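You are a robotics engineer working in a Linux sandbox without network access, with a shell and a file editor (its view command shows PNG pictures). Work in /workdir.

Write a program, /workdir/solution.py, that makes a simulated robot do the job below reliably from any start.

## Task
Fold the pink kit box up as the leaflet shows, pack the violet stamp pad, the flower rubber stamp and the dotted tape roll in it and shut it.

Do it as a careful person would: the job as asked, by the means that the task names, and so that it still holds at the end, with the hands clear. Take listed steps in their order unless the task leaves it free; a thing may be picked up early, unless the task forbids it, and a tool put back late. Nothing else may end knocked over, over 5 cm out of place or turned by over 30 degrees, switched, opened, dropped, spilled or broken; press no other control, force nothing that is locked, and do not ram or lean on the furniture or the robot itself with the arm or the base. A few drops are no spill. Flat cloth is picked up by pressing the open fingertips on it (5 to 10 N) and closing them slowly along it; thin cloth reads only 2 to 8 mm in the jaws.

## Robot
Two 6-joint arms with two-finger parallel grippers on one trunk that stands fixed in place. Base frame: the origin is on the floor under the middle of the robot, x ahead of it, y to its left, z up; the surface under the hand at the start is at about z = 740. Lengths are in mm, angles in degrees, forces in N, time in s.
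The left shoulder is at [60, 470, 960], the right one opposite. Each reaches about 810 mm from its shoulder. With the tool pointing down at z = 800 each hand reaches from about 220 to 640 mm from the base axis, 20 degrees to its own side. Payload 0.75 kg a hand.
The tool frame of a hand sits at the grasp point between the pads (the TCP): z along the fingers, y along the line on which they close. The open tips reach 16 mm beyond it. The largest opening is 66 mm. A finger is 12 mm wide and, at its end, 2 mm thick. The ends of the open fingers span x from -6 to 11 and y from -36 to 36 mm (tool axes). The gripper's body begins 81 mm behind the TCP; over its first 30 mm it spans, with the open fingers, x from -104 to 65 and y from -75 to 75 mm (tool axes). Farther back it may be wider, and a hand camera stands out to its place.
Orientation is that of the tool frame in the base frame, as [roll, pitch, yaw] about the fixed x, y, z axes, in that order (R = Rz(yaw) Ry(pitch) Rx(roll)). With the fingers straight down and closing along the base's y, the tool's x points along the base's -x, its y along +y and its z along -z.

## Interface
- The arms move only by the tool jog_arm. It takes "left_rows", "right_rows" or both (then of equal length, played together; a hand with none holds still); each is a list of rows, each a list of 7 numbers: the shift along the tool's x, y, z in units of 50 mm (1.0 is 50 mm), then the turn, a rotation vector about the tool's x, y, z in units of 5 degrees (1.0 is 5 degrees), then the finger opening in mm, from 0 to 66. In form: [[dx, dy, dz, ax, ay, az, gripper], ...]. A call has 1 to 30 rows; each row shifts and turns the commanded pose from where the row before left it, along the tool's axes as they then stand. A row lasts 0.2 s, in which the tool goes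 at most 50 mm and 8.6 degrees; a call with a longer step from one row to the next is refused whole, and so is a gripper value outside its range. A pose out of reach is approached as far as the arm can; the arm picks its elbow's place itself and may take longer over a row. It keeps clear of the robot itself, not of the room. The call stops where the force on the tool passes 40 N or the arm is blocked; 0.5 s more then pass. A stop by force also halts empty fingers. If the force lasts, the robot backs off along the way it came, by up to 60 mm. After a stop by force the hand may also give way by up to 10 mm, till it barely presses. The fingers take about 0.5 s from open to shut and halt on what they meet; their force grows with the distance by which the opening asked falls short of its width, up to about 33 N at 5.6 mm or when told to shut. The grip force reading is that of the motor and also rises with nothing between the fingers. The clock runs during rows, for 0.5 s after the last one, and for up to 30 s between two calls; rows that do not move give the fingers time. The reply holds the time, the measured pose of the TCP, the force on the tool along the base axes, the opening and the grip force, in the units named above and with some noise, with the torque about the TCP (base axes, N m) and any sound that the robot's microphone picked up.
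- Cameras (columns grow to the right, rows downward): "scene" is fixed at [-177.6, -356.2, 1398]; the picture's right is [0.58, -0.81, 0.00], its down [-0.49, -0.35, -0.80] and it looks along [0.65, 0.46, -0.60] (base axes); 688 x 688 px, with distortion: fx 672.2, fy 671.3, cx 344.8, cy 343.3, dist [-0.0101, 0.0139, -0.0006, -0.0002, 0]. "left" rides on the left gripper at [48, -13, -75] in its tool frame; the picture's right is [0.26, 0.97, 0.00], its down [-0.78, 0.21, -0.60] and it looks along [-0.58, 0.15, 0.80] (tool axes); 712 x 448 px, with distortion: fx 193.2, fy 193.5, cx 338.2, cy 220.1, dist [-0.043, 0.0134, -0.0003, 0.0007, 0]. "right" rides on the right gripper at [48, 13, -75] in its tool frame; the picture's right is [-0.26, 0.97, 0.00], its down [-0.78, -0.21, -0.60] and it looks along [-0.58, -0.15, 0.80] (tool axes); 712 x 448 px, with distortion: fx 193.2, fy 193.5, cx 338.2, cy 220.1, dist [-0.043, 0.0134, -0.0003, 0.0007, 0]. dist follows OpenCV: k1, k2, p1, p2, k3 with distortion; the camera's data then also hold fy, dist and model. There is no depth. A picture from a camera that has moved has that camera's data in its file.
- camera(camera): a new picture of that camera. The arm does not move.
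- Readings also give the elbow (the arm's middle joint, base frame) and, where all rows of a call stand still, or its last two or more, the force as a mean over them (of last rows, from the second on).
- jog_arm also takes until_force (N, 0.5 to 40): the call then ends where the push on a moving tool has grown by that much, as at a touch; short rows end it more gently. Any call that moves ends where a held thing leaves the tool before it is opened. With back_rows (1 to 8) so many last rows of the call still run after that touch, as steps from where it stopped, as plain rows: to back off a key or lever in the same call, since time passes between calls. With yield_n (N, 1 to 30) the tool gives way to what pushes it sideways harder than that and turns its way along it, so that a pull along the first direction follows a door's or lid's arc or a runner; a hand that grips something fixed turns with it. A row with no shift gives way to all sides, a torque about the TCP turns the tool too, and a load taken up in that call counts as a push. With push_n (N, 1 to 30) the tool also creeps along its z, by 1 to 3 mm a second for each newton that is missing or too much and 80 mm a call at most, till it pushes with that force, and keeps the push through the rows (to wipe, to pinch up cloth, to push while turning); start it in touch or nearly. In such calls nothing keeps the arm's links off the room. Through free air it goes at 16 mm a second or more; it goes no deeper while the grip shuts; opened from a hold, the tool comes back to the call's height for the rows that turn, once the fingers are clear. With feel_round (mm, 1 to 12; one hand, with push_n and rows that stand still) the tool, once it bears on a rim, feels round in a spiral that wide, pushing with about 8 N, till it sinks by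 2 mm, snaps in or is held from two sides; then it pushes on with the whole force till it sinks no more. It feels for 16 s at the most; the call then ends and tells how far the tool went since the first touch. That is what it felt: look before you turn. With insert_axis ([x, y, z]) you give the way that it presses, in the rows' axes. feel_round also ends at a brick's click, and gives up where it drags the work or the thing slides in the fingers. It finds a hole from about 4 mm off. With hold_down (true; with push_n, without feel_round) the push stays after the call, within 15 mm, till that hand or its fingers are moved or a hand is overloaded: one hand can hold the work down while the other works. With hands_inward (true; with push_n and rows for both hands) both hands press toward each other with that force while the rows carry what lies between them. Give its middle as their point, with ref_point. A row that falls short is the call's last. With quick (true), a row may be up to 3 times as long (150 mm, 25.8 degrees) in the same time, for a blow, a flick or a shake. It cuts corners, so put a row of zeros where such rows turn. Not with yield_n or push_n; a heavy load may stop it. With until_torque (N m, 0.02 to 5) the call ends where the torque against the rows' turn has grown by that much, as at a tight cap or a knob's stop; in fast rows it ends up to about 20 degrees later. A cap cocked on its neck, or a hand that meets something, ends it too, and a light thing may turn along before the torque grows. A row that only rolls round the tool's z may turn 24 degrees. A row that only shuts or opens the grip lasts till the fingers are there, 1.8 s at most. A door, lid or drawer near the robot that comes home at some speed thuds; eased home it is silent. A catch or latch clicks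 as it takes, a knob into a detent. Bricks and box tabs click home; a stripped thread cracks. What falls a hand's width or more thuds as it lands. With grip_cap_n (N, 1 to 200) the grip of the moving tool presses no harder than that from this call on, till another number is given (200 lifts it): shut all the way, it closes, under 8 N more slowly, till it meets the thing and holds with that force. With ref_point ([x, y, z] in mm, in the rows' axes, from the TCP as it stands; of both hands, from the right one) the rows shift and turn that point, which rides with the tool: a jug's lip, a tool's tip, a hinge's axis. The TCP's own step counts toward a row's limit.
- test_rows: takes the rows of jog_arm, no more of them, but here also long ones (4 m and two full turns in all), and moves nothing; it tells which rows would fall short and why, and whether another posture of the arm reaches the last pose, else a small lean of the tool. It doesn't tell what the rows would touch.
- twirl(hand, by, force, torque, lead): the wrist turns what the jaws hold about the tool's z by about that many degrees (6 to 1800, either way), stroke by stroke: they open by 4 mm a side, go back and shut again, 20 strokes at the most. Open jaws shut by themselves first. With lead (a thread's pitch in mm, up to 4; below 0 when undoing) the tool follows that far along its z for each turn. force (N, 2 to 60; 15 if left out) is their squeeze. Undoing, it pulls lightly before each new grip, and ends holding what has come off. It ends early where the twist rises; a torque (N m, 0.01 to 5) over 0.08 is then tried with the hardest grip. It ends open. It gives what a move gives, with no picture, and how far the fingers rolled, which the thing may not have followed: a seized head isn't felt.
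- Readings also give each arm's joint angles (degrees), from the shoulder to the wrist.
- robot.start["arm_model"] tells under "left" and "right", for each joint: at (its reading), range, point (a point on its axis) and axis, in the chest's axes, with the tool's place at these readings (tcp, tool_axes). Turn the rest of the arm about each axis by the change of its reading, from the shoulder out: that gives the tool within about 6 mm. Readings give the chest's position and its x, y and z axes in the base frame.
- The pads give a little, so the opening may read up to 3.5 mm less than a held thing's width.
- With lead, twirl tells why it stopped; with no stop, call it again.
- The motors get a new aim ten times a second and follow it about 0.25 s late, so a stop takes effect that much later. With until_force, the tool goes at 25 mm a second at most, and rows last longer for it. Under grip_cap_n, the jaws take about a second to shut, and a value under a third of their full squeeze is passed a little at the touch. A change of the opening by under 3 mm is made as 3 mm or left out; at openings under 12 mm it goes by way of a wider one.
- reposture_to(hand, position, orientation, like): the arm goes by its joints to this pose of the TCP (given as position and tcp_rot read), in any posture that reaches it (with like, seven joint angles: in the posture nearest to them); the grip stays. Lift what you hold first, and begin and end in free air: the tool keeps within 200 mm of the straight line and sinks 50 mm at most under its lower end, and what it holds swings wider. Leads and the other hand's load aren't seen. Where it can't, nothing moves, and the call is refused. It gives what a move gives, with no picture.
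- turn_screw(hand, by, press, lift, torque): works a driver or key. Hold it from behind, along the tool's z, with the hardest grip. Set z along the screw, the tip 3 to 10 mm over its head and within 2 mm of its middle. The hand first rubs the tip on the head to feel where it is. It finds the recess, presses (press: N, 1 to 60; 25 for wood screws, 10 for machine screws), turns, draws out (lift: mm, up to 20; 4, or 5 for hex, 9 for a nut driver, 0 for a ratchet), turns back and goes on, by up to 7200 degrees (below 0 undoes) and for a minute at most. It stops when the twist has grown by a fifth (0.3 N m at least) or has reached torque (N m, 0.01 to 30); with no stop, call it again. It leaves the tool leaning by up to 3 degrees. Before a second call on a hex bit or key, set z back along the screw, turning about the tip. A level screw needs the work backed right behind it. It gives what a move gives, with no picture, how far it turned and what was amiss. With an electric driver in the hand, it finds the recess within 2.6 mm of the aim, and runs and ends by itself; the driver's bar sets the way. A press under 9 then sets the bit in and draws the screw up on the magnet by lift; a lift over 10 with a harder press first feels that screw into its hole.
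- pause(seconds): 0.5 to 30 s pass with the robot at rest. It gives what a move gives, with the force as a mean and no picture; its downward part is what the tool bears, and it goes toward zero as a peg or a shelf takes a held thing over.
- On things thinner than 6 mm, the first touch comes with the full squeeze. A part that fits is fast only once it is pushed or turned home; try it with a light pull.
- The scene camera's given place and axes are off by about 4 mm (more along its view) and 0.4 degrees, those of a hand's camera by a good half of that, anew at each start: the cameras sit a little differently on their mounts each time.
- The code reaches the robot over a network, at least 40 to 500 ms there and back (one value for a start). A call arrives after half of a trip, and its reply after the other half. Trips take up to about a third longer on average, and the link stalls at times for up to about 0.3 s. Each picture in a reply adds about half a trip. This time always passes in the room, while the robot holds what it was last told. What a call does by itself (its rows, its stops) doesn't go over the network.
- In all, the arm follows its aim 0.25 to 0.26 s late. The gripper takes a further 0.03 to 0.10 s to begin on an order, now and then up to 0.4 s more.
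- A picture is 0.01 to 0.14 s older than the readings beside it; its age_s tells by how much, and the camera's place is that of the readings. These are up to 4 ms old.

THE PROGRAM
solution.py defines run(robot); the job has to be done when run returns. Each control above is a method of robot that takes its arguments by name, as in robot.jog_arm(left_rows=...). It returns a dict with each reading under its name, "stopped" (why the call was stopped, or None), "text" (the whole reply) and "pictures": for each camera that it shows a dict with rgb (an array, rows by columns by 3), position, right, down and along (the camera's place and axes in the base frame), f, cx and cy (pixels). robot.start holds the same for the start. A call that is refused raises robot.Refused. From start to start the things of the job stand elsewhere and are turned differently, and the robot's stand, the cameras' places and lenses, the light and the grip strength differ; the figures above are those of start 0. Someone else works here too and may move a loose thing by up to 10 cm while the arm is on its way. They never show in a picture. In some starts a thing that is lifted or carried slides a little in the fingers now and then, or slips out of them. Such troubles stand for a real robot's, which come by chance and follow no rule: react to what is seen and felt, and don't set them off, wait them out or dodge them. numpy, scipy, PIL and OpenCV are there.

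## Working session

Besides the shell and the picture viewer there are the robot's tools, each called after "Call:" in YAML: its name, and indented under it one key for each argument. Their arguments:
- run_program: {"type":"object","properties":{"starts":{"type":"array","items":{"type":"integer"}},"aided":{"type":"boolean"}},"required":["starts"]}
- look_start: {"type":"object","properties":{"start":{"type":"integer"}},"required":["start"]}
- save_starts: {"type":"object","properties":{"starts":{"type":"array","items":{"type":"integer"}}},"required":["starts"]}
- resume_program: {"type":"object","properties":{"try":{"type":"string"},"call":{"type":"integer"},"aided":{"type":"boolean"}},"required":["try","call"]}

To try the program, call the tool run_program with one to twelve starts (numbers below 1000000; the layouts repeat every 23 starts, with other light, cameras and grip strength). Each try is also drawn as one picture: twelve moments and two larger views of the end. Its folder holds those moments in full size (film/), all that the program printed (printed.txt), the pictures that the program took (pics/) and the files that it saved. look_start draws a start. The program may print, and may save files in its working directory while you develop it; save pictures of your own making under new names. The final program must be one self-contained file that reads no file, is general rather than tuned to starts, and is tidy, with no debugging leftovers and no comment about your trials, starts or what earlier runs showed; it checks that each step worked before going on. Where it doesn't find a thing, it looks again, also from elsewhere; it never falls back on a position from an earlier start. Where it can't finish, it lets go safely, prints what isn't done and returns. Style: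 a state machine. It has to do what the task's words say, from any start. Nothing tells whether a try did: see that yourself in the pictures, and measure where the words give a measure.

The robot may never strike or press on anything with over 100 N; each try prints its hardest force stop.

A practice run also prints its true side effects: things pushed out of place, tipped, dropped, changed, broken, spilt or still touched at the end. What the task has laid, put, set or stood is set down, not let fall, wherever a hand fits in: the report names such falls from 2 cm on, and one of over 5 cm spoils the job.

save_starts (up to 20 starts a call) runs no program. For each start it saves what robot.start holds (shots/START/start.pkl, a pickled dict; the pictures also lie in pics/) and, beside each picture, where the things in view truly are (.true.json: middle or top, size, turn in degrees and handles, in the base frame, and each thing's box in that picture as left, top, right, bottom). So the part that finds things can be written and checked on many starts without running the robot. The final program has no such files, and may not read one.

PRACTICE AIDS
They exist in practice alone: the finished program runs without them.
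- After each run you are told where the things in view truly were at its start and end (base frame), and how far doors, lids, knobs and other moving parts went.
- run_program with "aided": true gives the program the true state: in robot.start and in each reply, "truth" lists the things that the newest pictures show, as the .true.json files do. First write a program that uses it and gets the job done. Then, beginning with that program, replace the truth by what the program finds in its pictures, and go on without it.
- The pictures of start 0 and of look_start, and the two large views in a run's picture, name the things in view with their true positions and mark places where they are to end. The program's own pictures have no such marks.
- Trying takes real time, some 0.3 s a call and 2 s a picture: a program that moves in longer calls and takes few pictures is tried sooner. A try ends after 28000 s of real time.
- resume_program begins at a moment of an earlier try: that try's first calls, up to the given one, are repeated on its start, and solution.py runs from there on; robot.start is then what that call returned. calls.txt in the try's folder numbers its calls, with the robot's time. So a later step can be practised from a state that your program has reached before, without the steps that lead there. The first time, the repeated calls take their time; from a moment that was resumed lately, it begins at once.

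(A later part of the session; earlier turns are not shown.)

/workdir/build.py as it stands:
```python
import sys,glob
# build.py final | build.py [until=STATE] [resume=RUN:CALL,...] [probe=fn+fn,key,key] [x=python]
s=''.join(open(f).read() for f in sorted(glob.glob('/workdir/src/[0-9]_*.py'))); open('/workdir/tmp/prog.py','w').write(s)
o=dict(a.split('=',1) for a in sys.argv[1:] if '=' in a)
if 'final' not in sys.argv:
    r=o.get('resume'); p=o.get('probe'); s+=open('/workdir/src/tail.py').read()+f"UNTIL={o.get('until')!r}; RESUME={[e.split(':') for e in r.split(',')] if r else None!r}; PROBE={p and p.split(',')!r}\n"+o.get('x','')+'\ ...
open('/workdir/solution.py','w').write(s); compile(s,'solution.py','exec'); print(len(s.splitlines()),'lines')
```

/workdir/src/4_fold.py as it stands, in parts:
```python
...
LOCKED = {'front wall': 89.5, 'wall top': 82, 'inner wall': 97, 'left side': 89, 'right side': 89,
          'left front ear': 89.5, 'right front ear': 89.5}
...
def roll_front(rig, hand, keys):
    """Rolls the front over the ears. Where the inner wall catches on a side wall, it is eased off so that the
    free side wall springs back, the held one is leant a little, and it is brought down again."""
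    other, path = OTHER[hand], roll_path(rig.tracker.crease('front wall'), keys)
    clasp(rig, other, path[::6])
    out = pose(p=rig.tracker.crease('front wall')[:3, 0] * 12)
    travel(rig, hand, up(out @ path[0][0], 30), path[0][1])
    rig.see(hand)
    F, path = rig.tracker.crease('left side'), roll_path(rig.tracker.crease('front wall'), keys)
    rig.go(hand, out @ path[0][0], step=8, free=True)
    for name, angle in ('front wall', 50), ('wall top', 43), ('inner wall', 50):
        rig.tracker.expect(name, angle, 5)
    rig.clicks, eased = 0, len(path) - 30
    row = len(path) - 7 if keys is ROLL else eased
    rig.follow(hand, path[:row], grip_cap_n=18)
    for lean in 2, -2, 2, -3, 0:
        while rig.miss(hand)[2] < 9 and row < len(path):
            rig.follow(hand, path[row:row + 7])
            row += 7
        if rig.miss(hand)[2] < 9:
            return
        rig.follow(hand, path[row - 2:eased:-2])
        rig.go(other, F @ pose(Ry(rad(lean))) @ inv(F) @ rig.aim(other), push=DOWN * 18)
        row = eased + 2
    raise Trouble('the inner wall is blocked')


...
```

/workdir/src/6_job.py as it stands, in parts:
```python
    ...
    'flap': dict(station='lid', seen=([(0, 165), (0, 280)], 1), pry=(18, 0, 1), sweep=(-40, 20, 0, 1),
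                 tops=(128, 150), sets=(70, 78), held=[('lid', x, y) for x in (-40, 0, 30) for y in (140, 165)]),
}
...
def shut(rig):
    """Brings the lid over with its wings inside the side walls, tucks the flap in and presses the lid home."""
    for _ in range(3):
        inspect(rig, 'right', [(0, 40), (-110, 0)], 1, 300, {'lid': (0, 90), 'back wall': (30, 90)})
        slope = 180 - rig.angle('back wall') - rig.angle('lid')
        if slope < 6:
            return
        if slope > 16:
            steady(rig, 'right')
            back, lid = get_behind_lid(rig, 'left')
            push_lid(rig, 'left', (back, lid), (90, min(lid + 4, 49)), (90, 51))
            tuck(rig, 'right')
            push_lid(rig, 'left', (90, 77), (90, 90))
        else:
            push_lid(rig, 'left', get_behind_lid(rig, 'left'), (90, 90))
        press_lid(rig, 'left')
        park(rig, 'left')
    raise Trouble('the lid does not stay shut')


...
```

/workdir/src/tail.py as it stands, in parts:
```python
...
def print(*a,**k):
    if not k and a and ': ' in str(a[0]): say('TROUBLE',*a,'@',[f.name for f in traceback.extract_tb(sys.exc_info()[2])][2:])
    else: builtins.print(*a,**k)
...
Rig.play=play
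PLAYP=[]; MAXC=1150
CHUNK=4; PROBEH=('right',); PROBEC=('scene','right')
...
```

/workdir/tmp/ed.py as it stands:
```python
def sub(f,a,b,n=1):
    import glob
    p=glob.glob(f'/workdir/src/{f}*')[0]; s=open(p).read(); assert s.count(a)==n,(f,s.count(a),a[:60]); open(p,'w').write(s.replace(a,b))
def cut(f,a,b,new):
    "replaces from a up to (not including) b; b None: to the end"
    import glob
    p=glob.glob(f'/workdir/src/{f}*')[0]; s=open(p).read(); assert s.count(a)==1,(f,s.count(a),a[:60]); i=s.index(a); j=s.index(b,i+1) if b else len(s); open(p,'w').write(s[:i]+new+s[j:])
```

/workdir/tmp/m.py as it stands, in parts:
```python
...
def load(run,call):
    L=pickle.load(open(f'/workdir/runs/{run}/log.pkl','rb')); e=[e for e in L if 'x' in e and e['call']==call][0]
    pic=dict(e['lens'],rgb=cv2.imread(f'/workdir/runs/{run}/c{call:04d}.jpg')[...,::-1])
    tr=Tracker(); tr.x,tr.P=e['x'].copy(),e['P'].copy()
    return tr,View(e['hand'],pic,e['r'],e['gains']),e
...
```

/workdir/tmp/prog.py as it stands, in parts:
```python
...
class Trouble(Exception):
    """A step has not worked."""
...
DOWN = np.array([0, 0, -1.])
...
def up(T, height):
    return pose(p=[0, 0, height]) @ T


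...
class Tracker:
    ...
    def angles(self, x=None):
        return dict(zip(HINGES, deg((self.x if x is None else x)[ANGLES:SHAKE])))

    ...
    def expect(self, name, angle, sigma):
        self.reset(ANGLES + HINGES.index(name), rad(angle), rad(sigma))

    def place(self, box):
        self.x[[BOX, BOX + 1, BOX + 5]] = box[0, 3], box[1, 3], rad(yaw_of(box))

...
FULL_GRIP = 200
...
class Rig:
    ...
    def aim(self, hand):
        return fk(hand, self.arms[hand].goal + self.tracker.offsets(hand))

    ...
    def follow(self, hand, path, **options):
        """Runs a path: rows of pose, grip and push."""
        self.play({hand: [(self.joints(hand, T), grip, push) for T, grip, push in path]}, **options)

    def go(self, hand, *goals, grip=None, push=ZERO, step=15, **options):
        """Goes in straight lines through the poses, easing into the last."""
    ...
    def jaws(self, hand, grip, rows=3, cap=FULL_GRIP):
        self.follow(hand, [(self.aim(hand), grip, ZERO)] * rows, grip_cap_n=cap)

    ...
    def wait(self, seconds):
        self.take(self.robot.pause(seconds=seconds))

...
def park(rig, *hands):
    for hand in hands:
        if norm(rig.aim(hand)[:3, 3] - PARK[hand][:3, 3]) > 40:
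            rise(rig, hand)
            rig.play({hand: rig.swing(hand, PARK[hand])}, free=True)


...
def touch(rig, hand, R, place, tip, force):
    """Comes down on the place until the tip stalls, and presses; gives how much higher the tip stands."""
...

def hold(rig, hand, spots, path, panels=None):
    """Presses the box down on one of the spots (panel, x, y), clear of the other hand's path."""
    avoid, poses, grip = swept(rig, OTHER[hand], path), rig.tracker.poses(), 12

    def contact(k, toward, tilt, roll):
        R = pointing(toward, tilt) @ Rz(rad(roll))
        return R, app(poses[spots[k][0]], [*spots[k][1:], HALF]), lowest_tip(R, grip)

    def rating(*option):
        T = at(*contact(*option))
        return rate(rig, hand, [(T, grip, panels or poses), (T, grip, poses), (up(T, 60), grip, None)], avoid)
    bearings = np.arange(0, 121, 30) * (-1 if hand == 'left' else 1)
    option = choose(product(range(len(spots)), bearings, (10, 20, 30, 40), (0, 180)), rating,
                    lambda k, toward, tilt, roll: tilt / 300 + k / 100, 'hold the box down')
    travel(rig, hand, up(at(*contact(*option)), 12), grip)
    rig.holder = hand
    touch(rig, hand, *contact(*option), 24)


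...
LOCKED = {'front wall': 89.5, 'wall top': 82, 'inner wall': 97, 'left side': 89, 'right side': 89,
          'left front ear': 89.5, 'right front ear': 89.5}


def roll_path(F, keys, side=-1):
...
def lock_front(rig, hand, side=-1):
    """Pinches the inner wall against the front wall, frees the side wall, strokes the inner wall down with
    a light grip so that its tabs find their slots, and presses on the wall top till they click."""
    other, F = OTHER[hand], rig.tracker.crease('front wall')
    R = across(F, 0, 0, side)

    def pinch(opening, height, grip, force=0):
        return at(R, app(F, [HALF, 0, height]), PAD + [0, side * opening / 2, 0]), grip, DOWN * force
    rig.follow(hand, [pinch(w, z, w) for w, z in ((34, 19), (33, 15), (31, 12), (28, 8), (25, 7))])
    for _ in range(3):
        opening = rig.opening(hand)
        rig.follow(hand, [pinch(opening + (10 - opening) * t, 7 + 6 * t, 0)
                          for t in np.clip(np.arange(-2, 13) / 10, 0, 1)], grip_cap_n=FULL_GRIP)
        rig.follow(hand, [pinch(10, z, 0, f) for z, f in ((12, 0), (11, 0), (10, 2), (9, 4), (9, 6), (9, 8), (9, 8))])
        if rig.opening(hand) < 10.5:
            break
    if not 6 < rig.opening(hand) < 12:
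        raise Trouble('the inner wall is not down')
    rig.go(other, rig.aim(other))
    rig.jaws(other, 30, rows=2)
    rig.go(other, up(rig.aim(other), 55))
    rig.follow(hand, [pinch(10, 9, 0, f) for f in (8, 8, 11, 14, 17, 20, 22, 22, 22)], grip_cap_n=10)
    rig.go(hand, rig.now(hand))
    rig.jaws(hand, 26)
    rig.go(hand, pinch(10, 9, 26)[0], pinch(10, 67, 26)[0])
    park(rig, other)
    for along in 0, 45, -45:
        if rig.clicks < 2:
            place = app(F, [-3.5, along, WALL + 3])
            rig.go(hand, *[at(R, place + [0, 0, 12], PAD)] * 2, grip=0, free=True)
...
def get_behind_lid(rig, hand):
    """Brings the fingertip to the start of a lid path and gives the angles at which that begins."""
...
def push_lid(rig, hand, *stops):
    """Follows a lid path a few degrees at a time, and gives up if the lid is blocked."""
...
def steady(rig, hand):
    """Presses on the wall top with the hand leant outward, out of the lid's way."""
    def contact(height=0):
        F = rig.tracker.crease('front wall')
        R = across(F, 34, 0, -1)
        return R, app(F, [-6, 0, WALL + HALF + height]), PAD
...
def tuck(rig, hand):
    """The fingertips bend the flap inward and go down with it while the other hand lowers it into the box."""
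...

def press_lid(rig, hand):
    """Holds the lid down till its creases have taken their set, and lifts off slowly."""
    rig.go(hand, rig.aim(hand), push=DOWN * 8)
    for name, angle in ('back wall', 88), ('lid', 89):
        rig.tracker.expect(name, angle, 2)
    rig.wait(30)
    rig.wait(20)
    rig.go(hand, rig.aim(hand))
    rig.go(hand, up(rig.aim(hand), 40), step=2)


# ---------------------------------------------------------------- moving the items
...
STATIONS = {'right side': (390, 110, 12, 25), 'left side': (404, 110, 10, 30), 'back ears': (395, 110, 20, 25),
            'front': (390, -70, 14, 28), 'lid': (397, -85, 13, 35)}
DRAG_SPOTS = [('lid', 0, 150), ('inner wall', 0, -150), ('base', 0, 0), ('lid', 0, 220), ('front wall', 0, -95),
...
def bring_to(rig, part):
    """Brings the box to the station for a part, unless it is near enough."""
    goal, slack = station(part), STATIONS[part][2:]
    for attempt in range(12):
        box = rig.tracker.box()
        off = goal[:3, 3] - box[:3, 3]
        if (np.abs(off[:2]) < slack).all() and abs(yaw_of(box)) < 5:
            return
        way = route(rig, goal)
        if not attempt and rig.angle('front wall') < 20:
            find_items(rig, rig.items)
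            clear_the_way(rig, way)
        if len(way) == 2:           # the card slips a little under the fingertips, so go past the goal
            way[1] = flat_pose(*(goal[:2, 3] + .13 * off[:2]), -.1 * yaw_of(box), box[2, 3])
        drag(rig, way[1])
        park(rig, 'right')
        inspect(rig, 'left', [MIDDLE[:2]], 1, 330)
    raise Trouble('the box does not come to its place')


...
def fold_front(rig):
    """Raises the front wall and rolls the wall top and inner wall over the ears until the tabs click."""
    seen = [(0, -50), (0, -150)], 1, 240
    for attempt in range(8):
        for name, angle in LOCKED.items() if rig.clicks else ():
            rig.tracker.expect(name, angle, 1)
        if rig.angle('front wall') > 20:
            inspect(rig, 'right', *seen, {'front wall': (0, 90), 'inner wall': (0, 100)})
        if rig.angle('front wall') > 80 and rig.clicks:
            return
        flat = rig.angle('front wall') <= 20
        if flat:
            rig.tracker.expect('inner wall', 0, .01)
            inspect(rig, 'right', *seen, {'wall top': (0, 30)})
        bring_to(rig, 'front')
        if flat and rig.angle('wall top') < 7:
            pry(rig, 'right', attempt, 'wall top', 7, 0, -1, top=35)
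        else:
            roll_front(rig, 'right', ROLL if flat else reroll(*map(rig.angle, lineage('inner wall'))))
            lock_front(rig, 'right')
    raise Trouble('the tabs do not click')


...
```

```bash
cd /workdir/tmp; cat > e.py <<'E'
from ed import *
sub('6',"tops=(128, 150), sets=(70, 78)","tops=(120, 150), sets=(66, 73)")
cut('6',"        if slope > 16:\n","    raise Trouble('the lid does not stay shut')","""        if slope > 16:
            steady(rig, 'right')
            back, lid = get_behind_lid(rig, 'left')
            push_lid(rig, 'left', (back, lid), (90, min(lid + 4, 49)), (90, 51))
            tuck(rig, 'right')
            push_lid(rig, 'left', (90, 77), (90, 90))
        for name, angle in SHUT.items():
            rig.tracker.expect(name, angle, 2)
        if slope <= 16:
            hold(rig, 'right', [('lid', x, 228) for x in (0, -30)], [(rig.aim('left'), 66)], force=8)
        press_lid(rig, 'left' if slope > 16 else 'right')
""")
cut('4',"def press_lid",None,'''def press_lid(rig, hand):
    """Holds the lid down till its creases have taken their set, and lifts off slowly."""
    rig.go(hand, rig.aim(hand), push=DOWN * 8)
    rig.wait(30)
    rig.wait(20)
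    rig.go(hand, rig.aim(hand))
    rig.go(hand, up(rig.aim(hand), 40), step=2)
    park(rig, hand)


''')
sub('4',"""          'left front ear': 89.5, 'right front ear': 89.5}
""","""          'left front ear': 89.5, 'right front ear': 89.5}
SHUT = {'back wall': 88, 'lid': 92, 'flap': 90}
""")
sub('3',"def hold(rig, hand, spots, path, panels=None):","def hold(rig, hand, spots, path, panels=None, force=24):")
sub('3',"touch(rig, hand, *contact(*option), 24)","touch(rig, hand, *contact(*option), force)")
cut('4',"    rig.follow(hand, [pinch(w, z, w) for w, z in ((34, 19)","    rig.follow(hand, [pinch(10, 9, 0, f) for f in (8, 8, 11",'''
    def squeeze():
        opening = rig.opening(hand)
        rig.follow(hand, [pinch(opening + (10 - opening) * t, 7 + 6 * t, 0)
                          for t in np.clip(np.arange(-2, 13) / 10, 0, 1)], grip_cap_n=FULL_GRIP)
        rig.follow(hand, [pinch(10, z, 0, f) for z, f in ((12, 0), (11, 0), (10, 2), (9, 4), (9, 6), (9, 8), (9, 8))])
    rig.follow(hand, [pinch(w, z, w) for w, z in ((34, 19), (33, 15), (31, 12), (28, 8), (25, 7))])
    squeeze()
    if rig.opening(hand) < 27:
        rig.go(other, rig.aim(other))
        rig.jaws(other, 30, rows=2)
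        rig.go(other, up(rig.aim(other), 55))
    for _ in range(4):
        if 10.5 < rig.opening(hand) < 27:
            squeeze()
    if not 6 < rig.opening(hand) < 12:
        raise Trouble('the inner wall is not down')
''')
sub('5',"'lid': (397, -85, 13, 35)","'lid': (397, -82, 13, 30)")
sub('5',"for attempt in range(12):","for attempt in range(20):")
sub('tail',"MAXC=1150","MAXC=1700")
E
python3 e.py; cd ..; sed -n '/^def shut/,/^def let_go/p' src/6_job.py; python3 - <<'E'
import pickle,glob,re
for run in sorted(glob.glob('/workdir/runs/059*')):
    L=pickle.load(open(run+'/log.pkl','rb')); R={e['call']:e['r'] for e in L if 'r' in e and 'x' not in e}
    c=[int(l.split()[0]) for l in open(run+'/dev.txt') if 'click' in l]
    k=[k for k in sorted(R) if c and c[0]-24<k<=c[0] and R[k]['left_gripper_width']<5]
    print(run[-8:],c,[R[j]['right_gripper_width'] for j in k[-8:]])
E
```

```text
def shut(rig):
    """Brings the lid over with its wings inside the side walls, tucks the flap in and presses the lid home."""
    for _ in range(3):
        inspect(rig, 'right', [(0, 40), (-110, 0)], 1, 300, {'lid': (0, 90), 'back wall': (30, 90)})
        slope = 180 - rig.angle('back wall') - rig.angle('lid')
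        if slope < 6:
            return
        if slope > 16:
            steady(rig, 'right')
            back, lid = get_behind_lid(rig, 'left')
            push_lid(rig, 'left', (back, lid), (90, min(lid + 4, 49)), (90, 51))
            tuck(rig, 'right')
            push_lid(rig, 'left', (90, 77), (90, 90))
        for name, angle in SHUT.items():
            rig.tracker.expect(name, angle, 2)
        if slope <= 16:
            hold(rig, 'right', [('lid', x, 228) for x in (0, -30)], [(rig.aim('left'), 66)], force=8)
        press_lid(rig, 'left' if slope > 16 else 'right')
    raise Trouble('the lid does not stay shut')


def let_go(rig):
_start10 [485] [0.0, 0.0, 45.5, 35.1, 25.5, 8.1, 8.1, 8.1]
_start12 [429] [45.4, 36.5, 25.8, 19.8, 19.2, 8.6, 8.6, 8.6]
_start13 [847] [43.0, 35.3, 25.5, 18.9, 15.4, 8.4, 8.4, 8.4]
_start14 [440] [0.0, 0.0, 45.1, 36.8, 25.0, 8.3, 8.3, 8.3]
_start17 [454] [45.2, 35.0, 23.2, 22.8, 22.4, 8.4, 8.4, 8.4]
_start18 [597] [43.2, 38.2, 30.6, 31.0, 25.2, 8.6, 8.6, 8.6]
_start19 [454] [0.0, 0.0, 43.2, 34.8, 25.4, 8.6, 8.6, 8.6]
_start20 [489] [0.0, 0.0, 43.5, 35.1, 24.0, 8.4, 8.4, 8.4]
_start21 [441] [0.0, 0.0, 43.2, 34.8, 25.5, 8.1, 8.1, 8.1]
_start22 [458] [47.5, 47.5, 45.0, 34.9, 24.5, 8.3, 8.3, 8.3]
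9_start8 [444] [0.0, 0.0, 42.8, 36.7, 25.8, 8.2, 8.2, 8.2]
9_start9 [516] [0.0, 45.6, 34.8, 24.0, 24.4, 8.4, 8.4, 8.4]
```

```bash
cd /workdir/tmp; cat > e.py <<'E'
from ed import *
cut('4',"\n    def squeeze():","    rig.follow(hand, [pinch(10, 9, 0, f) for f in (8, 8, 11",'''    rig.follow(hand, [pinch(w, z, w) for w, z in ((34, 19), (33, 15), (31, 12), (28, 8), (25, 7))])
    for _ in range(7):              # the tabs scrape over the floor, a little farther at each squeeze
        opening = rig.opening(hand)
        rig.follow(hand, [pinch(opening + (10 - opening) * t, 7 + 6 * t, 0)
                          for t in np.clip(np.arange(-2, 13) / 10, 0, 1)], grip_cap_n=FULL_GRIP)
        rig.follow(hand, [pinch(10, z, 0, f) for z, f in ((12, 0), (11, 0), (10, 2), (9, 4), (9, 6), (9, 8), (9, 8))])
        if not 10.5 < rig.opening(hand) < 28:
            break
    if not 6 < rig.opening(hand) < 12:
        raise Trouble('the inner wall is not down')
    rig.go(other, rig.aim(other))
    rig.jaws(other, 30, rows=2)
    rig.go(other, up(rig.aim(other), 55))
''')
cut('6',"        if slope > 16:\n","    raise Trouble('the lid does not stay shut')","""        if slope > 16:
            steady(rig, 'right')
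            back, lid = get_behind_lid(rig, 'left')
            push_lid(rig, 'left', (back, lid), (90, min(lid + 4, 49)), (90, 51))
            tuck(rig, 'right')
            push_lid(rig, 'left', (90, 77), (90, 90))
            rig.tracker.expect_all(SHUT, 2)
            press_lid(rig, 'left')
        else:
            rig.tracker.expect_all(SHUT, 2)
            hold(rig, 'right', [('lid', x, 228) for x in (0, -30)], [(rig.aim('left'), 66)], force=8)
            press_lid(rig, 'right')
""")
sub('6',"""        for name, angle in LOCKED.items() if rig.clicks else ():
            rig.tracker.expect(name, angle, 1)
""","""        if rig.clicks:
            rig.tracker.expect_all(LOCKED, 1)
""")
sub('4',"""    for name, angle in ('front wall', 50), ('wall top', 43), ('inner wall', 50):
        rig.tracker.expect(name, angle, 5)
""","""    rig.tracker.expect_all({'front wall': 50, 'wall top': 43, 'inner wall': 50}, 5)
""")
sub('2',"""    def place(self, box):
""","""    def expect_all(self, angles, sigma):
        for name, angle in angles.items():
            self.expect(name, angle, sigma)

    def place(self, box):
""")
E
python3 e.py; cd ..; sed -n '/^def lock_front/,/^def on_lid/p' src/4_fold.py | head -30; python3 build.py "x=FORCE2=True
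_shut=STATES['shut the lid'][0]
def shut2(rig):
    _shut(rig); say('REPRESS'); rig.tracker.expect_all(SHUT, 2)
    hold(rig, 'right', [('lid', x, 228) for x in (0, -30)], [(rig.aim('left'), 66)], force=8); press_lid(rig, 'right')
    inspect(rig, 'right', [(0, 40), (-110, 0)], 1, 300, {'lid': (0, 90), 'back wall': (30, 90)})
STATES['shut the lid']=(shut2,)"; python3 -c "print([(s,s%23) for s in range(40,70)])"
```

```text
def lock_front(rig, hand, side=-1):
    """Pinches the inner wall against the front wall, frees the side wall, strokes the inner wall down with
    a light grip so that its tabs find their slots, and presses on the wall top till they click."""
    other, F = OTHER[hand], rig.tracker.crease('front wall')
    R = across(F, 0, 0, side)

    def pinch(opening, height, grip, force=0):
        return at(R, app(F, [HALF, 0, height]), PAD + [0, side * opening / 2, 0]), grip, DOWN * force
    rig.follow(hand, [pinch(w, z, w) for w, z in ((34, 19), (33, 15), (31, 12), (28, 8), (25, 7))])
    for _ in range(7):              # the tabs scrape over the floor, a little farther at each squeeze
        opening = rig.opening(hand)
        rig.follow(hand, [pinch(opening + (10 - opening) * t, 7 + 6 * t, 0)
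                          for t in np.clip(np.arange(-2, 13) / 10, 0, 1)], grip_cap_n=FULL_GRIP)
        rig.follow(hand, [pinch(10, z, 0, f) for z, f in ((12, 0), (11, 0), (10, 2), (9, 4), (9, 6), (9, 8), (9, 8))])
        if not 10.5 < rig.opening(hand) < 28:
            break
    if not 6 < rig.opening(hand) < 12:
        raise Trouble('the inner wall is not down')
    rig.go(other, rig.aim(other))
    rig.jaws(other, 30, rows=2)
    rig.go(other, up(rig.aim(other), 55))
    rig.follow(hand, [pinch(10, 9, 0, f) for f in (8, 8, 11, 14, 17, 20, 22, 22, 22)], grip_cap_n=10)
    rig.go(hand, rig.now(hand))
    rig.jaws(hand, 26)
    rig.go(hand, pinch(10, 9, 26)[0], pinch(10, 67, 26)[0])
    park(rig, other)
    for along in 0, 45, -45:
        if rig.clicks < 2:
            place = app(F, [-3.5, along, WALL + 3])
            rig.go(hand, *[at(R, place + [0, 0, 12], PAD)] * 2, grip=0, free=True)
2068 lines
[(40, 17), (41, 18), (42, 19), (43, 20), (44, 21), (45, 22), (46, 0), (47, 1), (48, 2), (49, 3), (50, 4), (51, 5), (52, 6), (53, 7), (54, 8), (55, 9), (56, 10), (57, 11), (58, 12), (59, 13), (60, 14), (61, 15), (62, 16), (63, 17), (64, 18), (65, 19), (66, 20), (67, 21), (68, 22), (69, 0)]
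```

Call:
run_program:
  starts: [46,47,48,49,50,51,52,53,57,59,61,43]
  aided: true

```text
start 46: the program ran to its end; ended at 2128 s after 875 calls; force stops 0; side effects: none; picture: runs/060_start46/film.png
truly, at the start (base frame, mm): pink kit box middle [388.0, 156.0, 741.0], turned 3.0 degrees; violet stamp pad middle [320.0, -96.0, 748.0], turned 113.0 degrees; pink kit box inside top [388.0, 158.0, 743.0], turned 3.0 degrees; flower rubber stamp middle [472.0, -64.0, 749.0], turned 50.0 degrees; dotted tape roll middle [525.0, -204.0, 749.0], turned 72.0 degrees; pink kit box left side middle [272.0, 151.0, 741.0], turned to 0.0 degrees (shut 90.0, open 0.0); pink kit box left front ear middle [277.0, 53.0, 741.0], turned to -0.0 degrees (shut 90.0, open 0.0); pink kit box left back ear middle [268.0, 246.0, 741.0], turned to 0.0 degrees (shut 90.0, open 0.0); pink kit box front wall middle [392.0, 60.0, 741.0], turned to -0.0 degrees (shut 90.0, open 0.0); pink kit box wall top middle [394.0, 32.0, 741.0], turned to -0.0 degrees (shut 90.0, open 0.0); pink kit box back wall middle [384.0, 252.0, 741.0], turned to -0.0 degrees (shut 90.0, open 0.0); pink kit box inner wall middle [395.0, 5.0, 741.0], turned to -0.0 degrees (shut 90.0, open 0.0); pink kit box left lid wing middle [274.0, 341.0, 741.0], turned to 0.0 degrees (shut 90.0, open 0.0); pink kit box right side middle [504.0, 161.0, 741.0], turned to 0.0 degrees (shut 90.0, open 0.0); pink kit box lid middle [379.0, 343.0, 741.0], turned to -0.0 degrees (shut 90.0, open 0.0); pink kit box right front ear middle [508.0, 64.0, 741.0], turned to -0.0 degrees (shut 90.0, open 0.0)
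truly, at the end (base frame, mm): pink kit box middle [401.0, -120.0, 741.0], turned 0.0 degrees; violet stamp pad middle [402.0, -115.0, 751.0], turned 90.0 degrees; pink kit box inside top [401.0, -119.0, 743.0], turned 0.0 degrees; dotted tape roll middle [458.0, -119.0, 752.0], turned 74.0 degrees; pink kit box left front ear middle [339.0, -189.0, 766.0], turned to 89.6 degrees (shut 90.0, open 0.0); pink kit box wall top middle [402.0, -189.0, 791.0], turned to 80.2 degrees (shut 90.0, open 0.0); pink kit box front wall middle [402.0, -192.0, 766.0], turned to 89.5 degrees (shut 90.0, open 0.0); pink kit box inner wall middle [402.0, -185.0, 768.0], turned to 98.8 degrees (shut 90.0, open 0.0); spacing quad middle [243.0, -629.0, 749.0], turned -90.0 degrees; pink kit box lid flap middle [402.0, -181.0, 764.0], turned to 84.5 degrees (shut 90.0, open 0.0); red swatch pad middle [295.0, 630.0, 752.0], turned -90.0 degrees; spine bar middle [351.0, 630.0, 751.0], turned -90.0 degrees; poster letter h middle [165.0, -629.0, 752.0], turned -90.0 degrees; pink kit box left side middle [310.0, -121.0, 766.0], turned to 89.8 degrees (shut 90.0, open 0.0); pink kit box left lid wing middle [314.0, -116.0, 769.0], turned to 88.9 degrees (shut 90.0, open 0.0); purple swatch pad middle [419.0, 630.0, 752.0], turned -90.0 degrees
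truly, parts that move: pink kit box left side turns from 90 (shut) to 0 (open) degrees: 0 at the start, 0 to 135.6 on the way, 89.8 at the end; pink kit box left front ear turns from 90 (shut) to 0 (open) degrees: -0 at the start, -2.5 to 146.4 on the way, 89.6 at the end; pink kit box left back ear turns from 90 (shut) to 0 (open) degrees: 0 at the start, -2.5 to 146.5 on the way, 89.4 at the end; pink kit box front wall turns from 90 (shut) to 0 (open) degrees: -0 at the start, -0.1 to 90.5 on the way, 89.5 at the end; pink kit box wall top turns from 90 (shut) to 0 (open) degrees: -0 at the start, -0 to 98.2 on the way, 80.2 at the end; pink kit box back wall turns from 90 (shut) to 0 (open) degrees: -0 at the start, -0.8 to 90.5 on the way, 87.6 at the end; pink kit box inner wall turns from 90 (shut) to 0 (open) degrees: -0 at the start, -0 to 108.5 on the way, 98.8 at the end; pink kit box left lid wing turns from 90 (shut) to 0 (open) degrees: 0 at the start, 0 to 151.8 on the way, 88.9 at the end
The box is folded, packed and shut.

start 47: the program ran to its end; ended at 158 s after 75 calls; force stops 0; side effects: none; picture: runs/060_start47/film.png
truly, at the start (base frame, mm): pink kit box middle [417.0, 82.0, 741.0], turned 1.0 degrees; violet stamp pad middle [397.0, -254.0, 748.0], turned 99.0 degrees; pink kit box inside top [416.0, 84.0, 743.0], turned 1.0 degrees; flower rubber stamp middle [592.0, -124.0, 749.0], turned -104.0 degrees; dotted tape roll middle [618.0, -196.0, 749.0], turned 80.0 degrees; pink kit box left side middle [300.0, 80.0, 741.0], turned to 0.0 degrees (shut 90.0, open 0.0); pink kit box left back ear middle [298.0, 175.0, 741.0], turned to 0.0 degrees (shut 90.0, open 0.0); pink kit box back wall middle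 [414.0, 179.0, 741.0], turned to -0.0 degrees (shut 90.0, open 0.0); pink kit box left front ear middle [303.0, -18.0, 741.0], turned to -0.0 degrees (shut 90.0, open 0.0); pink kit box front wall middle [419.0, -14.0, 741.0], turned to -0.0 degrees (shut 90.0, open 0.0); pink kit box wall top middle [419.0, -42.0, 741.0], turned to -0.0 degrees (shut 90.0, open 0.0); pink kit box left lid wing middle [307.0, 270.0, 741.0], turned to 0.0 degrees (shut 90.0, open 0.0); pink kit box lid middle [412.0, 270.0, 741.0], turned to -0.0 degrees (shut 90.0, open 0.0); pink kit box inner wall middle [420.0, -69.0, 741.0], turned to -0.0 degrees (shut 90.0, open 0.0); pink kit box right side middle [533.0, 85.0, 741.0], turned to 0.0 degrees (shut 90.0, open 0.0); pink kit box right back ear middle [530.0, 181.0, 741.0], turned to 0.0 degrees (shut 90.0, open 0.0)
truly, at the end (base frame, mm): pink kit box middle [417.0, 82.0, 741.0], turned 1.0 degrees; violet stamp pad middle [397.0, -254.0, 748.0], turned 99.0 degrees; pink kit box inside top [416.0, 84.0, 743.0], turned 1.0 degrees; flower rubber stamp middle [592.0, -124.0, 749.0], turned -104.0 degrees; dotted tape roll middle [618.0, -196.0, 749.0], turned 80.0 degrees; pink kit box lid flap middle [410.0, 356.0, 741.0], turned to 0.0 degrees (shut 90.0, open 0.0); pink kit box left lid wing middle [307.0, 270.0, 741.0], turned to 0.0 degrees (shut 90.0, open 0.0); red swatch pad middle [345.0, 580.0, 752.0], turned -90.0 degrees; pink kit box lid middle [412.0, 270.0, 741.0], turned to -0.0 degrees (shut 90.0, open 0.0); spine bar middle [401.0, 580.0, 751.0], turned -90.0 degrees; pink kit box left back ear middle [298.0, 175.0, 741.0], turned to 0.0 degrees (shut 90.0, open 0.0); purple swatch pad middle [469.0, 580.0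, 752.0], turned -90.0 degrees; slatted paper rest middle [460.0, 580.0, 744.0], turned -90.0 degrees; pink kit box back wall middle [414.0, 179.0, 741.0], turned to -0.0 degrees (shut 90.0, open 0.0); spacing quad middle [293.0, -679.0, 749.0], turned -90.0 degrees; pink kit box right lid wing middle [517.0, 275.0, 741.0], turned to 0.0 degrees (shut 90.0, open 0.0)
truly, parts that move: pink kit box left side turns from 90 (shut) to 0 (open) degrees: 0 at the start, 0 to 0 on the way, 0 at the end; pink kit box left back ear turns from 90 (shut) to 0 (open) degrees: 0 at the start, 0 to 0 on the way, 0 at the end; pink kit box back wall turns from 90 (shut) to 0 (open) degrees: -0 at the start, -0 to -0 on the way, -0 at the end; pink kit box left front ear turns from 90 (shut) to 0 (open) degrees: -0 at the start, -0 to -0 on the way, -0 at the end; pink kit box front wall turns from 90 (shut) to 0 (open) degrees: -0 at the start, -0 to -0 on the way, -0 at the end; pink kit box wall top turns from 90 (shut) to 0 (open) degrees: -0 at the start, -0 to -0 on the way, -0 at the end; pink kit box left lid wing turns from 90 (shut) to 0 (open) degrees: 0 at the start, 0 to 0 on the way, 0 at the end; pink kit box lid turns from 90 (shut) to 0 (open) degrees: -0 at the start, -0 to -0 on the way, -0 at the end
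Not done: survey, place the blank, fold the right side, fold the left side, fold the right back ear, fold the left back ear, fold the right front ear, fold the left front ear, fold the front, fold the left wing, fold the right wing, fold the flap, raise the back wall, pack the items, shut the lid

start 48: the program ran to its end; ended at 2157 s after 847 calls; force stops 0; side effects: none; picture: runs/060_start48/film.png
truly, at the start (base frame, mm): pink kit box middle [452.0, 18.0, 741.0], turned -18.0 degrees; violet stamp pad middle [312.0, -181.0, 748.0], turned -14.0 degrees; pink kit box inside top [453.0, 20.0, 743.0], turned -18.0 degrees; flower rubber stamp middle [508.0, -218.0, 749.0], turned -102.0 degrees; dotted tape roll middle [413.0, -328.0, 749.0], turned -96.0 degrees; pink kit box left side middle [342.0, 53.0, 741.0], turned to 0.0 degrees (shut 90.0, open 0.0); pink kit box inner wall middle [407.0, -126.0, 741.0], turned to -0.0 degrees (shut 90.0, open 0.0); pink kit box left front ear middle [312.0, -40.0, 741.0], turned to -0.0 degrees (shut 90.0, open 0.0); pink kit box wall top middle [415.0, -100.0, 741.0], turned to -0.0 degrees (shut 90.0, open 0.0); pink kit box left back ear middle [371.0, 145.0, 741.0], turned to 0.0 degrees (shut 90.0, open 0.0); pink kit box front wall middle [423.0, -73.0, 741.0], turned to -0.0 degrees (shut 90.0, open 0.0); pink kit box right front ear middle [534.0, -110.0, 741.0], turned to -0.0 degrees (shut 90.0, open 0.0); pink kit box back wall middle [481.0, 110.0, 741.0], turned to -0.0 degrees (shut 90.0, open 0.0); pink kit box left lid wing middle [409.0, 232.0, 741.0], turned to 0.0 degrees (shut 90.0, open 0.0); pink kit box lid middle [509.0, 197.0, 741.0], turned to -0.0 degrees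 (shut 90.0, open 0.0); pink kit box right side middle [563.0, -17.0, 741.0], turned to 0.0 degrees (shut 90.0, open 0.0)
truly, at the end (base frame, mm): pink kit box middle [398.0, -87.0, 741.0], turned -3.0 degrees; violet stamp pad middle [398.0, -83.0, 751.0], turned -93.0 degrees; pink kit box inside top [398.0, -85.0, 743.0], turned -3.0 degrees; dotted tape roll middle [455.0, -86.0, 752.0], turned -100.0 degrees; red swatch pad middle [295.0, 580.0, 752.0], turned -90.0 degrees; spine bar middle [351.0, 580.0, 751.0], turned -90.0 degrees; purple swatch pad middle [419.0, 580.0, 752.0], turned -90.0 degrees; slatted paper rest middle [410.0, 580.0, 744.0], turned -90.0 degrees; pink kit box wall top middle [394.0, -155.0, 791.0], turned to 80.2 degrees (shut 90.0, open 0.0); pink kit box left front ear middle [332.0, -152.0, 766.0], turned to 89.6 degrees (shut 90.0, open 0.0); pink kit box front wall middle [394.0, -158.0, 766.0], turned to 89.5 degrees (shut 90.0, open 0.0); pink kit box inner wall middle [395.0, -151.0, 768.0], turned to 98.8 degrees (shut 90.0, open 0.0); pink kit box lid flap middle [395.0, -147.0, 764.0], turned to 84.5 degrees (shut 90.0, open 0.0); orange swatch pad middle [497.0, 580.0, 752.0], turned -90.0 degrees; spacing quad middle [243.0, -679.0, 749.0], turned -90.0 degrees; poster letter h middle [165.0, -679.0, 752.0], turned -90.0 degrees
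truly, parts that move: pink kit box left side turns from 90 (shut) to 0 (open) degrees: 0 at the start, 0 to 135.6 on the way, 90.1 at the end; pink kit box inner wall turns from 90 (shut) to 0 (open) degrees: -0 at the start, -0 to 109.2 on the way, 98.8 at the end; pink kit box left front ear turns from 90 (shut) to 0 (open) degrees: -0 at the start, -2.4 to 146.9 on the way, 89.6 at the end; pink kit box wall top turns from 90 (shut) to 0 (open) degrees: -0 at the start, -0.1 to 98.4 on the way, 80.2 at the end; pink kit box left back ear turns from 90 (shut) to 0 (open) degrees: 0 at the start, -2.3 to 146.9 on the way, 89.5 at the end; pink kit box front wall turns from 90 (shut) to 0 (open) degrees: -0 at the start, -0.1 to 90.6 on the way, 89.5 at the end; pink kit box right front ear turns from 90 (shut) to 0 (open) degrees: -0 at the start, -1.1 to 128.6 on the way, 89.6 at the end; pink kit box back wall turns from 90 (shut) to 0 (open) degrees: -0 at the start, -0.7 to 90.5 on the way, 87.6 at the end
The box is folded, packed and shut.

start 49: the program ran to its end; ended at 2175 s after 857 calls; force stops 0; side effects: none; picture: runs/060_start49/film.png
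truly, at the start (base frame, mm): pink kit box middle [392.0, 198.0, 741.0], turned -2.0 degrees; violet stamp pad middle [494.0, -183.0, 748.0], turned -4.0 degrees; pink kit box inside top [392.0, 200.0, 743.0], turned -2.0 degrees; flower rubber stamp middle [468.0, -32.0, 749.0], turned 159.0 degrees; dotted tape roll middle [546.0, -16.0, 749.0], turned 24.0 degrees; pink kit box back wall middle [395.0, 294.0, 741.0], turned to -0.0 degrees (shut 90.0, open 0.0); pink kit box right back ear middle [511.0, 290.0, 741.0], turned to 0.0 degrees (shut 90.0, open 0.0); pink kit box lid middle [398.0, 385.0, 741.0], turned to -0.0 degrees (shut 90.0, open 0.0); pink kit box right lid wing middle [503.0, 385.0, 741.0], turned to 0.0 degrees (shut 90.0, open 0.0); pink kit box right side middle [508.0, 194.0, 741.0], turned to 0.0 degrees (shut 90.0, open 0.0); pink kit box left back ear middle [279.0, 298.0, 741.0], turned to 0.0 degrees (shut 90.0, open 0.0); pink kit box left lid wing middle [292.0, 392.0, 741.0], turned to 0.0 degrees (shut 90.0, open 0.0); pink kit box lid flap middle [401.0, 472.0, 741.0], turned to 0.0 degrees (shut 90.0, open 0.0); pink kit box inner wall middle [387.0, 47.0, 741.0], turned to -0.0 degrees (shut 90.0, open 0.0); pink kit box left side middle [275.0, 202.0, 741.0], turned to -0.0 degrees (shut 90.0, open 0.0); pink kit box wall top middle [388.0, 74.0, 741.0], turned to -0.0 degrees (shut 90.0, open 0.0)
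truly, at the end (base frame, mm): pink kit box middle [395.0, -112.0, 741.0], turned -2.0 degrees; violet stamp pad middle [393.0, -111.0, 751.0], turned -92.0 degrees; pink kit box inside top [395.0, -110.0, 743.0], turned -2.0 degrees; flower rubber stamp middle [342.0, -108.0, 752.0], turned 178.0 degrees; spacing quad middle [293.0, -579.0, 749.0], turned -90.0 degrees; poster letter h middle [215.0, -579.0, 752.0], turned -90.0 degrees; pink kit box wall top middle [392.0, -180.0, 791.0], turned to 80.8 degrees (shut 90.0, open 0.0); pink kit box left front ear middle [330.0, -177.0, 766.0], turned to 89.6 degrees (shut 90.0, open 0.0); pink kit box front wall middle [392.0, -183.0, 766.0], turned to 89.5 degrees (shut 90.0, open 0.0); pink kit box inner wall middle [393.0, -176.0, 767.0], turned to 98.2 degrees (shut 90.0, open 0.0); pink kit box lid flap middle [393.0, -172.0, 764.0], turned to 84.6 degrees (shut 90.0, open 0.0); poster letter n middle [371.0, -645.0, 752.0], turned -90.0 degrees; pink kit box left side middle [304.0, -108.0, 766.0], turned to 89.7 degrees (shut 90.0, open 0.0); pink kit box left lid wing middle [308.0, -103.0, 769.0], turned to 89.8 degrees (shut 90.0, open 0.0); red swatch pad middle [345.0, 680.0, 752.0], turned -90.0 degrees; pink kit box lid middle [395.0, -105.0, 787.0], turned to 95.1 degrees (shut 90.0, open 0.0)
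truly, parts that move: pink kit box back wall turns from 90 (shut) to 0 (open) degrees: -0 at the start, -0.8 to 90.5 on the way, 87.6 at the end; pink kit box right back ear turns from 90 (shut) to 0 (open) degrees: 0 at the start, -0.1 to 146.9 on the way, 89.4 at the end; pink kit box lid turns from 90 (shut) to 0 (open) degrees: -0 at the start, -0.4 to 95.3 on the way, 95.1 at the end; pink kit box right lid wing turns from 90 (shut) to 0 (open) degrees: 0 at the start, 0 to 156.8 on the way, 93.5 at the end; pink kit box right side turns from 90 (shut) to 0 (open) degrees: 0 at the start, 0 to 134.1 on the way, 89.7 at the end; pink kit box left back ear turns from 90 (shut) to 0 (open) degrees: 0 at the start, -2 to 146.2 on the way, 89.4 at the end; pink kit box left lid wing turns from 90 (shut) to 0 (open) degrees: 0 at the start, 0 to 155.6 on the way, 89.8 at the end; pink kit box lid flap turns from 90 (shut) to 0 (open) degrees: 0 at the start, 0 to 121.6 on the way, 84.6 at the end
The box is folded, packed and shut.

start 50: the program ran to its end; ended at 2274 s after 853 calls; force stops 0; side effects: none; picture: runs/060_start50/film.png
truly, at the start (base frame, mm): pink kit box middle [392.0, 9.0, 741.0], turned -3.0 degrees; violet stamp pad middle [444.0, -259.0, 748.0], turned 48.0 degrees; pink kit box inside top [392.0, 10.0, 743.0], turned -3.0 degrees; flower rubber stamp middle [455.0, -347.0, 749.0], turned 93.0 degrees; dotted tape roll middle [534.0, -282.0, 749.0], turned 161.0 degrees; pink kit box inner wall middle [385.0, -143.0, 741.0], turned to -0.0 degrees (shut 90.0, open 0.0); pink kit box left side middle [276.0, 14.0, 741.0], turned to 0.0 degrees (shut 90.0, open 0.0); pink kit box left back ear middle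 [280.0, 109.0, 741.0], turned to 0.0 degrees (shut 90.0, open 0.0); pink kit box wall top middle [387.0, -115.0, 741.0], turned to -0.0 degrees (shut 90.0, open 0.0); pink kit box back wall middle [396.0, 105.0, 741.0], turned to -0.0 degrees (shut 90.0, open 0.0); pink kit box left front ear middle [272.0, -84.0, 741.0], turned to -0.0 degrees (shut 90.0, open 0.0); pink kit box front wall middle [388.0, -87.0, 741.0], turned to -0.0 degrees (shut 90.0, open 0.0); pink kit box left lid wing middle [295.0, 203.0, 741.0], turned to 0.0 degrees (shut 90.0, open 0.0); pink kit box lid middle [400.0, 196.0, 741.0], turned to -0.0 degrees (shut 90.0, open 0.0); pink kit box right front ear middle [504.0, -94.0, 741.0], turned to -0.0 degrees (shut 90.0, open 0.0); pink kit box right side middle [508.0, 4.0, 741.0], turned to 0.0 degrees (shut 90.0, open 0.0)
truly, at the end (base frame, mm): pink kit box middle [399.0, -118.0, 741.0], turned 1.0 degrees; violet stamp pad middle [398.0, -111.0, 751.0], turned 91.0 degrees; pink kit box inside top [399.0, -116.0, 743.0], turned 1.0 degrees; flower rubber stamp middle [347.0, -118.0, 752.0], turned -179.0 degrees; dotted tape roll middle [454.0, -113.0, 752.0], turned 163.0 degrees; red swatch pad middle [295.0, 530.0, 752.0], turned -90.0 degrees; spine bar middle [351.0, 530.0, 751.0], turned -90.0 degrees; purple swatch pad middle [419.0, 530.0, 752.0], turned -90.0 degrees; slatted paper rest middle [410.0, 530.0, 744.0], turned -90.0 degrees; pink kit box wall top middle [400.0, -186.0, 791.0], turned to 80.4 degrees (shut 90.0, open 0.0); pink kit box left front ear middle [337.0, -187.0, 766.0], turned to 89.6 degrees (shut 90.0, open 0.0); pink kit box front wall middle [400.0, -190.0, 766.0], turned to 89.5 degrees (shut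 90.0, open 0.0); pink kit box inner wall middle [400.0, -183.0, 768.0], turned to 98.7 degrees (shut 90.0, open 0.0); pink kit box lid flap middle [400.0, -178.0, 764.0], turned to 84.5 degrees (shut 90.0, open 0.0); orange swatch pad middle [497.0, 530.0, 752.0], turned -90.0 degrees; pink kit box left side middle [307.0, -119.0, 766.0], turned to 89.7 degrees (shut 90.0, open 0.0)
truly, parts that move: pink kit box inner wall turns from 90 (shut) to 0 (open) degrees: -0 at the start, -0 to 108.3 on the way, 98.7 at the end; pink kit box left side turns from 90 (shut) to 0 (open) degrees: 0 at the start, 0 to 135.9 on the way, 89.7 at the end; pink kit box left back ear turns from 90 (shut) to 0 (open) degrees: 0 at the start, -2.9 to 147 on the way, 89.4 at the end; pink kit box wall top turns from 90 (shut) to 0 (open) degrees: -0 at the start, -0.1 to 98.3 on the way, 80.4 at the end; pink kit box back wall turns from 90 (shut) to 0 (open) degrees: -0 at the start, -0.7 to 90.5 on the way, 87.6 at the end; pink kit box left front ear turns from 90 (shut) to 0 (open) degrees: -0 at the start, -2.9 to 146.3 on the way, 89.6 at the end; pink kit box front wall turns from 90 (shut) to 0 (open) degrees: -0 at the start, -0.1 to 90.6 on the way, 89.5 at the end; pink kit box left lid wing turns from 90 (shut) to 0 (open) degrees: 0 at the start, 0 to 154.8 on the way, 89.6 at the end
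The box is folded, packed and shut.

start 51: the program ran to its end; ended at 2065 s after 841 calls; force stops 0; side effects: none; picture: runs/060_start51/film.png
truly, at the start (base frame, mm): pink kit box middle [409.0, 91.0, 741.0], turned 4.0 degrees; violet stamp pad middle [439.0, -271.0, 748.0], turned -97.0 degrees; pink kit box inside top [409.0, 93.0, 743.0], turned 4.0 degrees; flower rubber stamp middle [359.0, -169.0, 749.0], turned -69.0 degrees; dotted tape roll middle [459.0, -158.0, 749.0], turned 148.0 degrees; pink kit box left side middle [293.0, 83.0, 741.0], turned to 0.0 degrees (shut 90.0, open 0.0); pink kit box inner wall middle [420.0, -60.0, 741.0], turned to -0.0 degrees (shut 90.0, open 0.0); pink kit box left front ear middle [301.0, -14.0, 741.0], turned to -0.0 degrees (shut 90.0, open 0.0); pink kit box left back ear middle [286.0, 178.0, 741.0], turned to 0.0 degrees (shut 90.0, open 0.0); pink kit box wall top middle [418.0, -33.0, 741.0], turned to -0.0 degrees (shut 90.0, open 0.0); pink kit box front wall middle [416.0, -5.0, 741.0], turned to -0.0 degrees (shut 90.0, open 0.0); pink kit box back wall middle [402.0, 187.0, 741.0], turned to -0.0 degrees (shut 90.0, open 0.0); pink kit box left lid wing middle [290.0, 273.0, 741.0], turned to 0.0 degrees (shut 90.0, open 0.0); pink kit box lid middle [395.0, 278.0, 741.0], turned to -0.0 degrees (shut 90.0, open 0.0); pink kit box right front ear middle [532.0, 3.0, 741.0], turned to -0.0 degrees (shut 90.0, open 0.0); pink kit box right side middle [525.0, 100.0, 741.0], turned to 0.0 degrees (shut 90.0, open 0.0)
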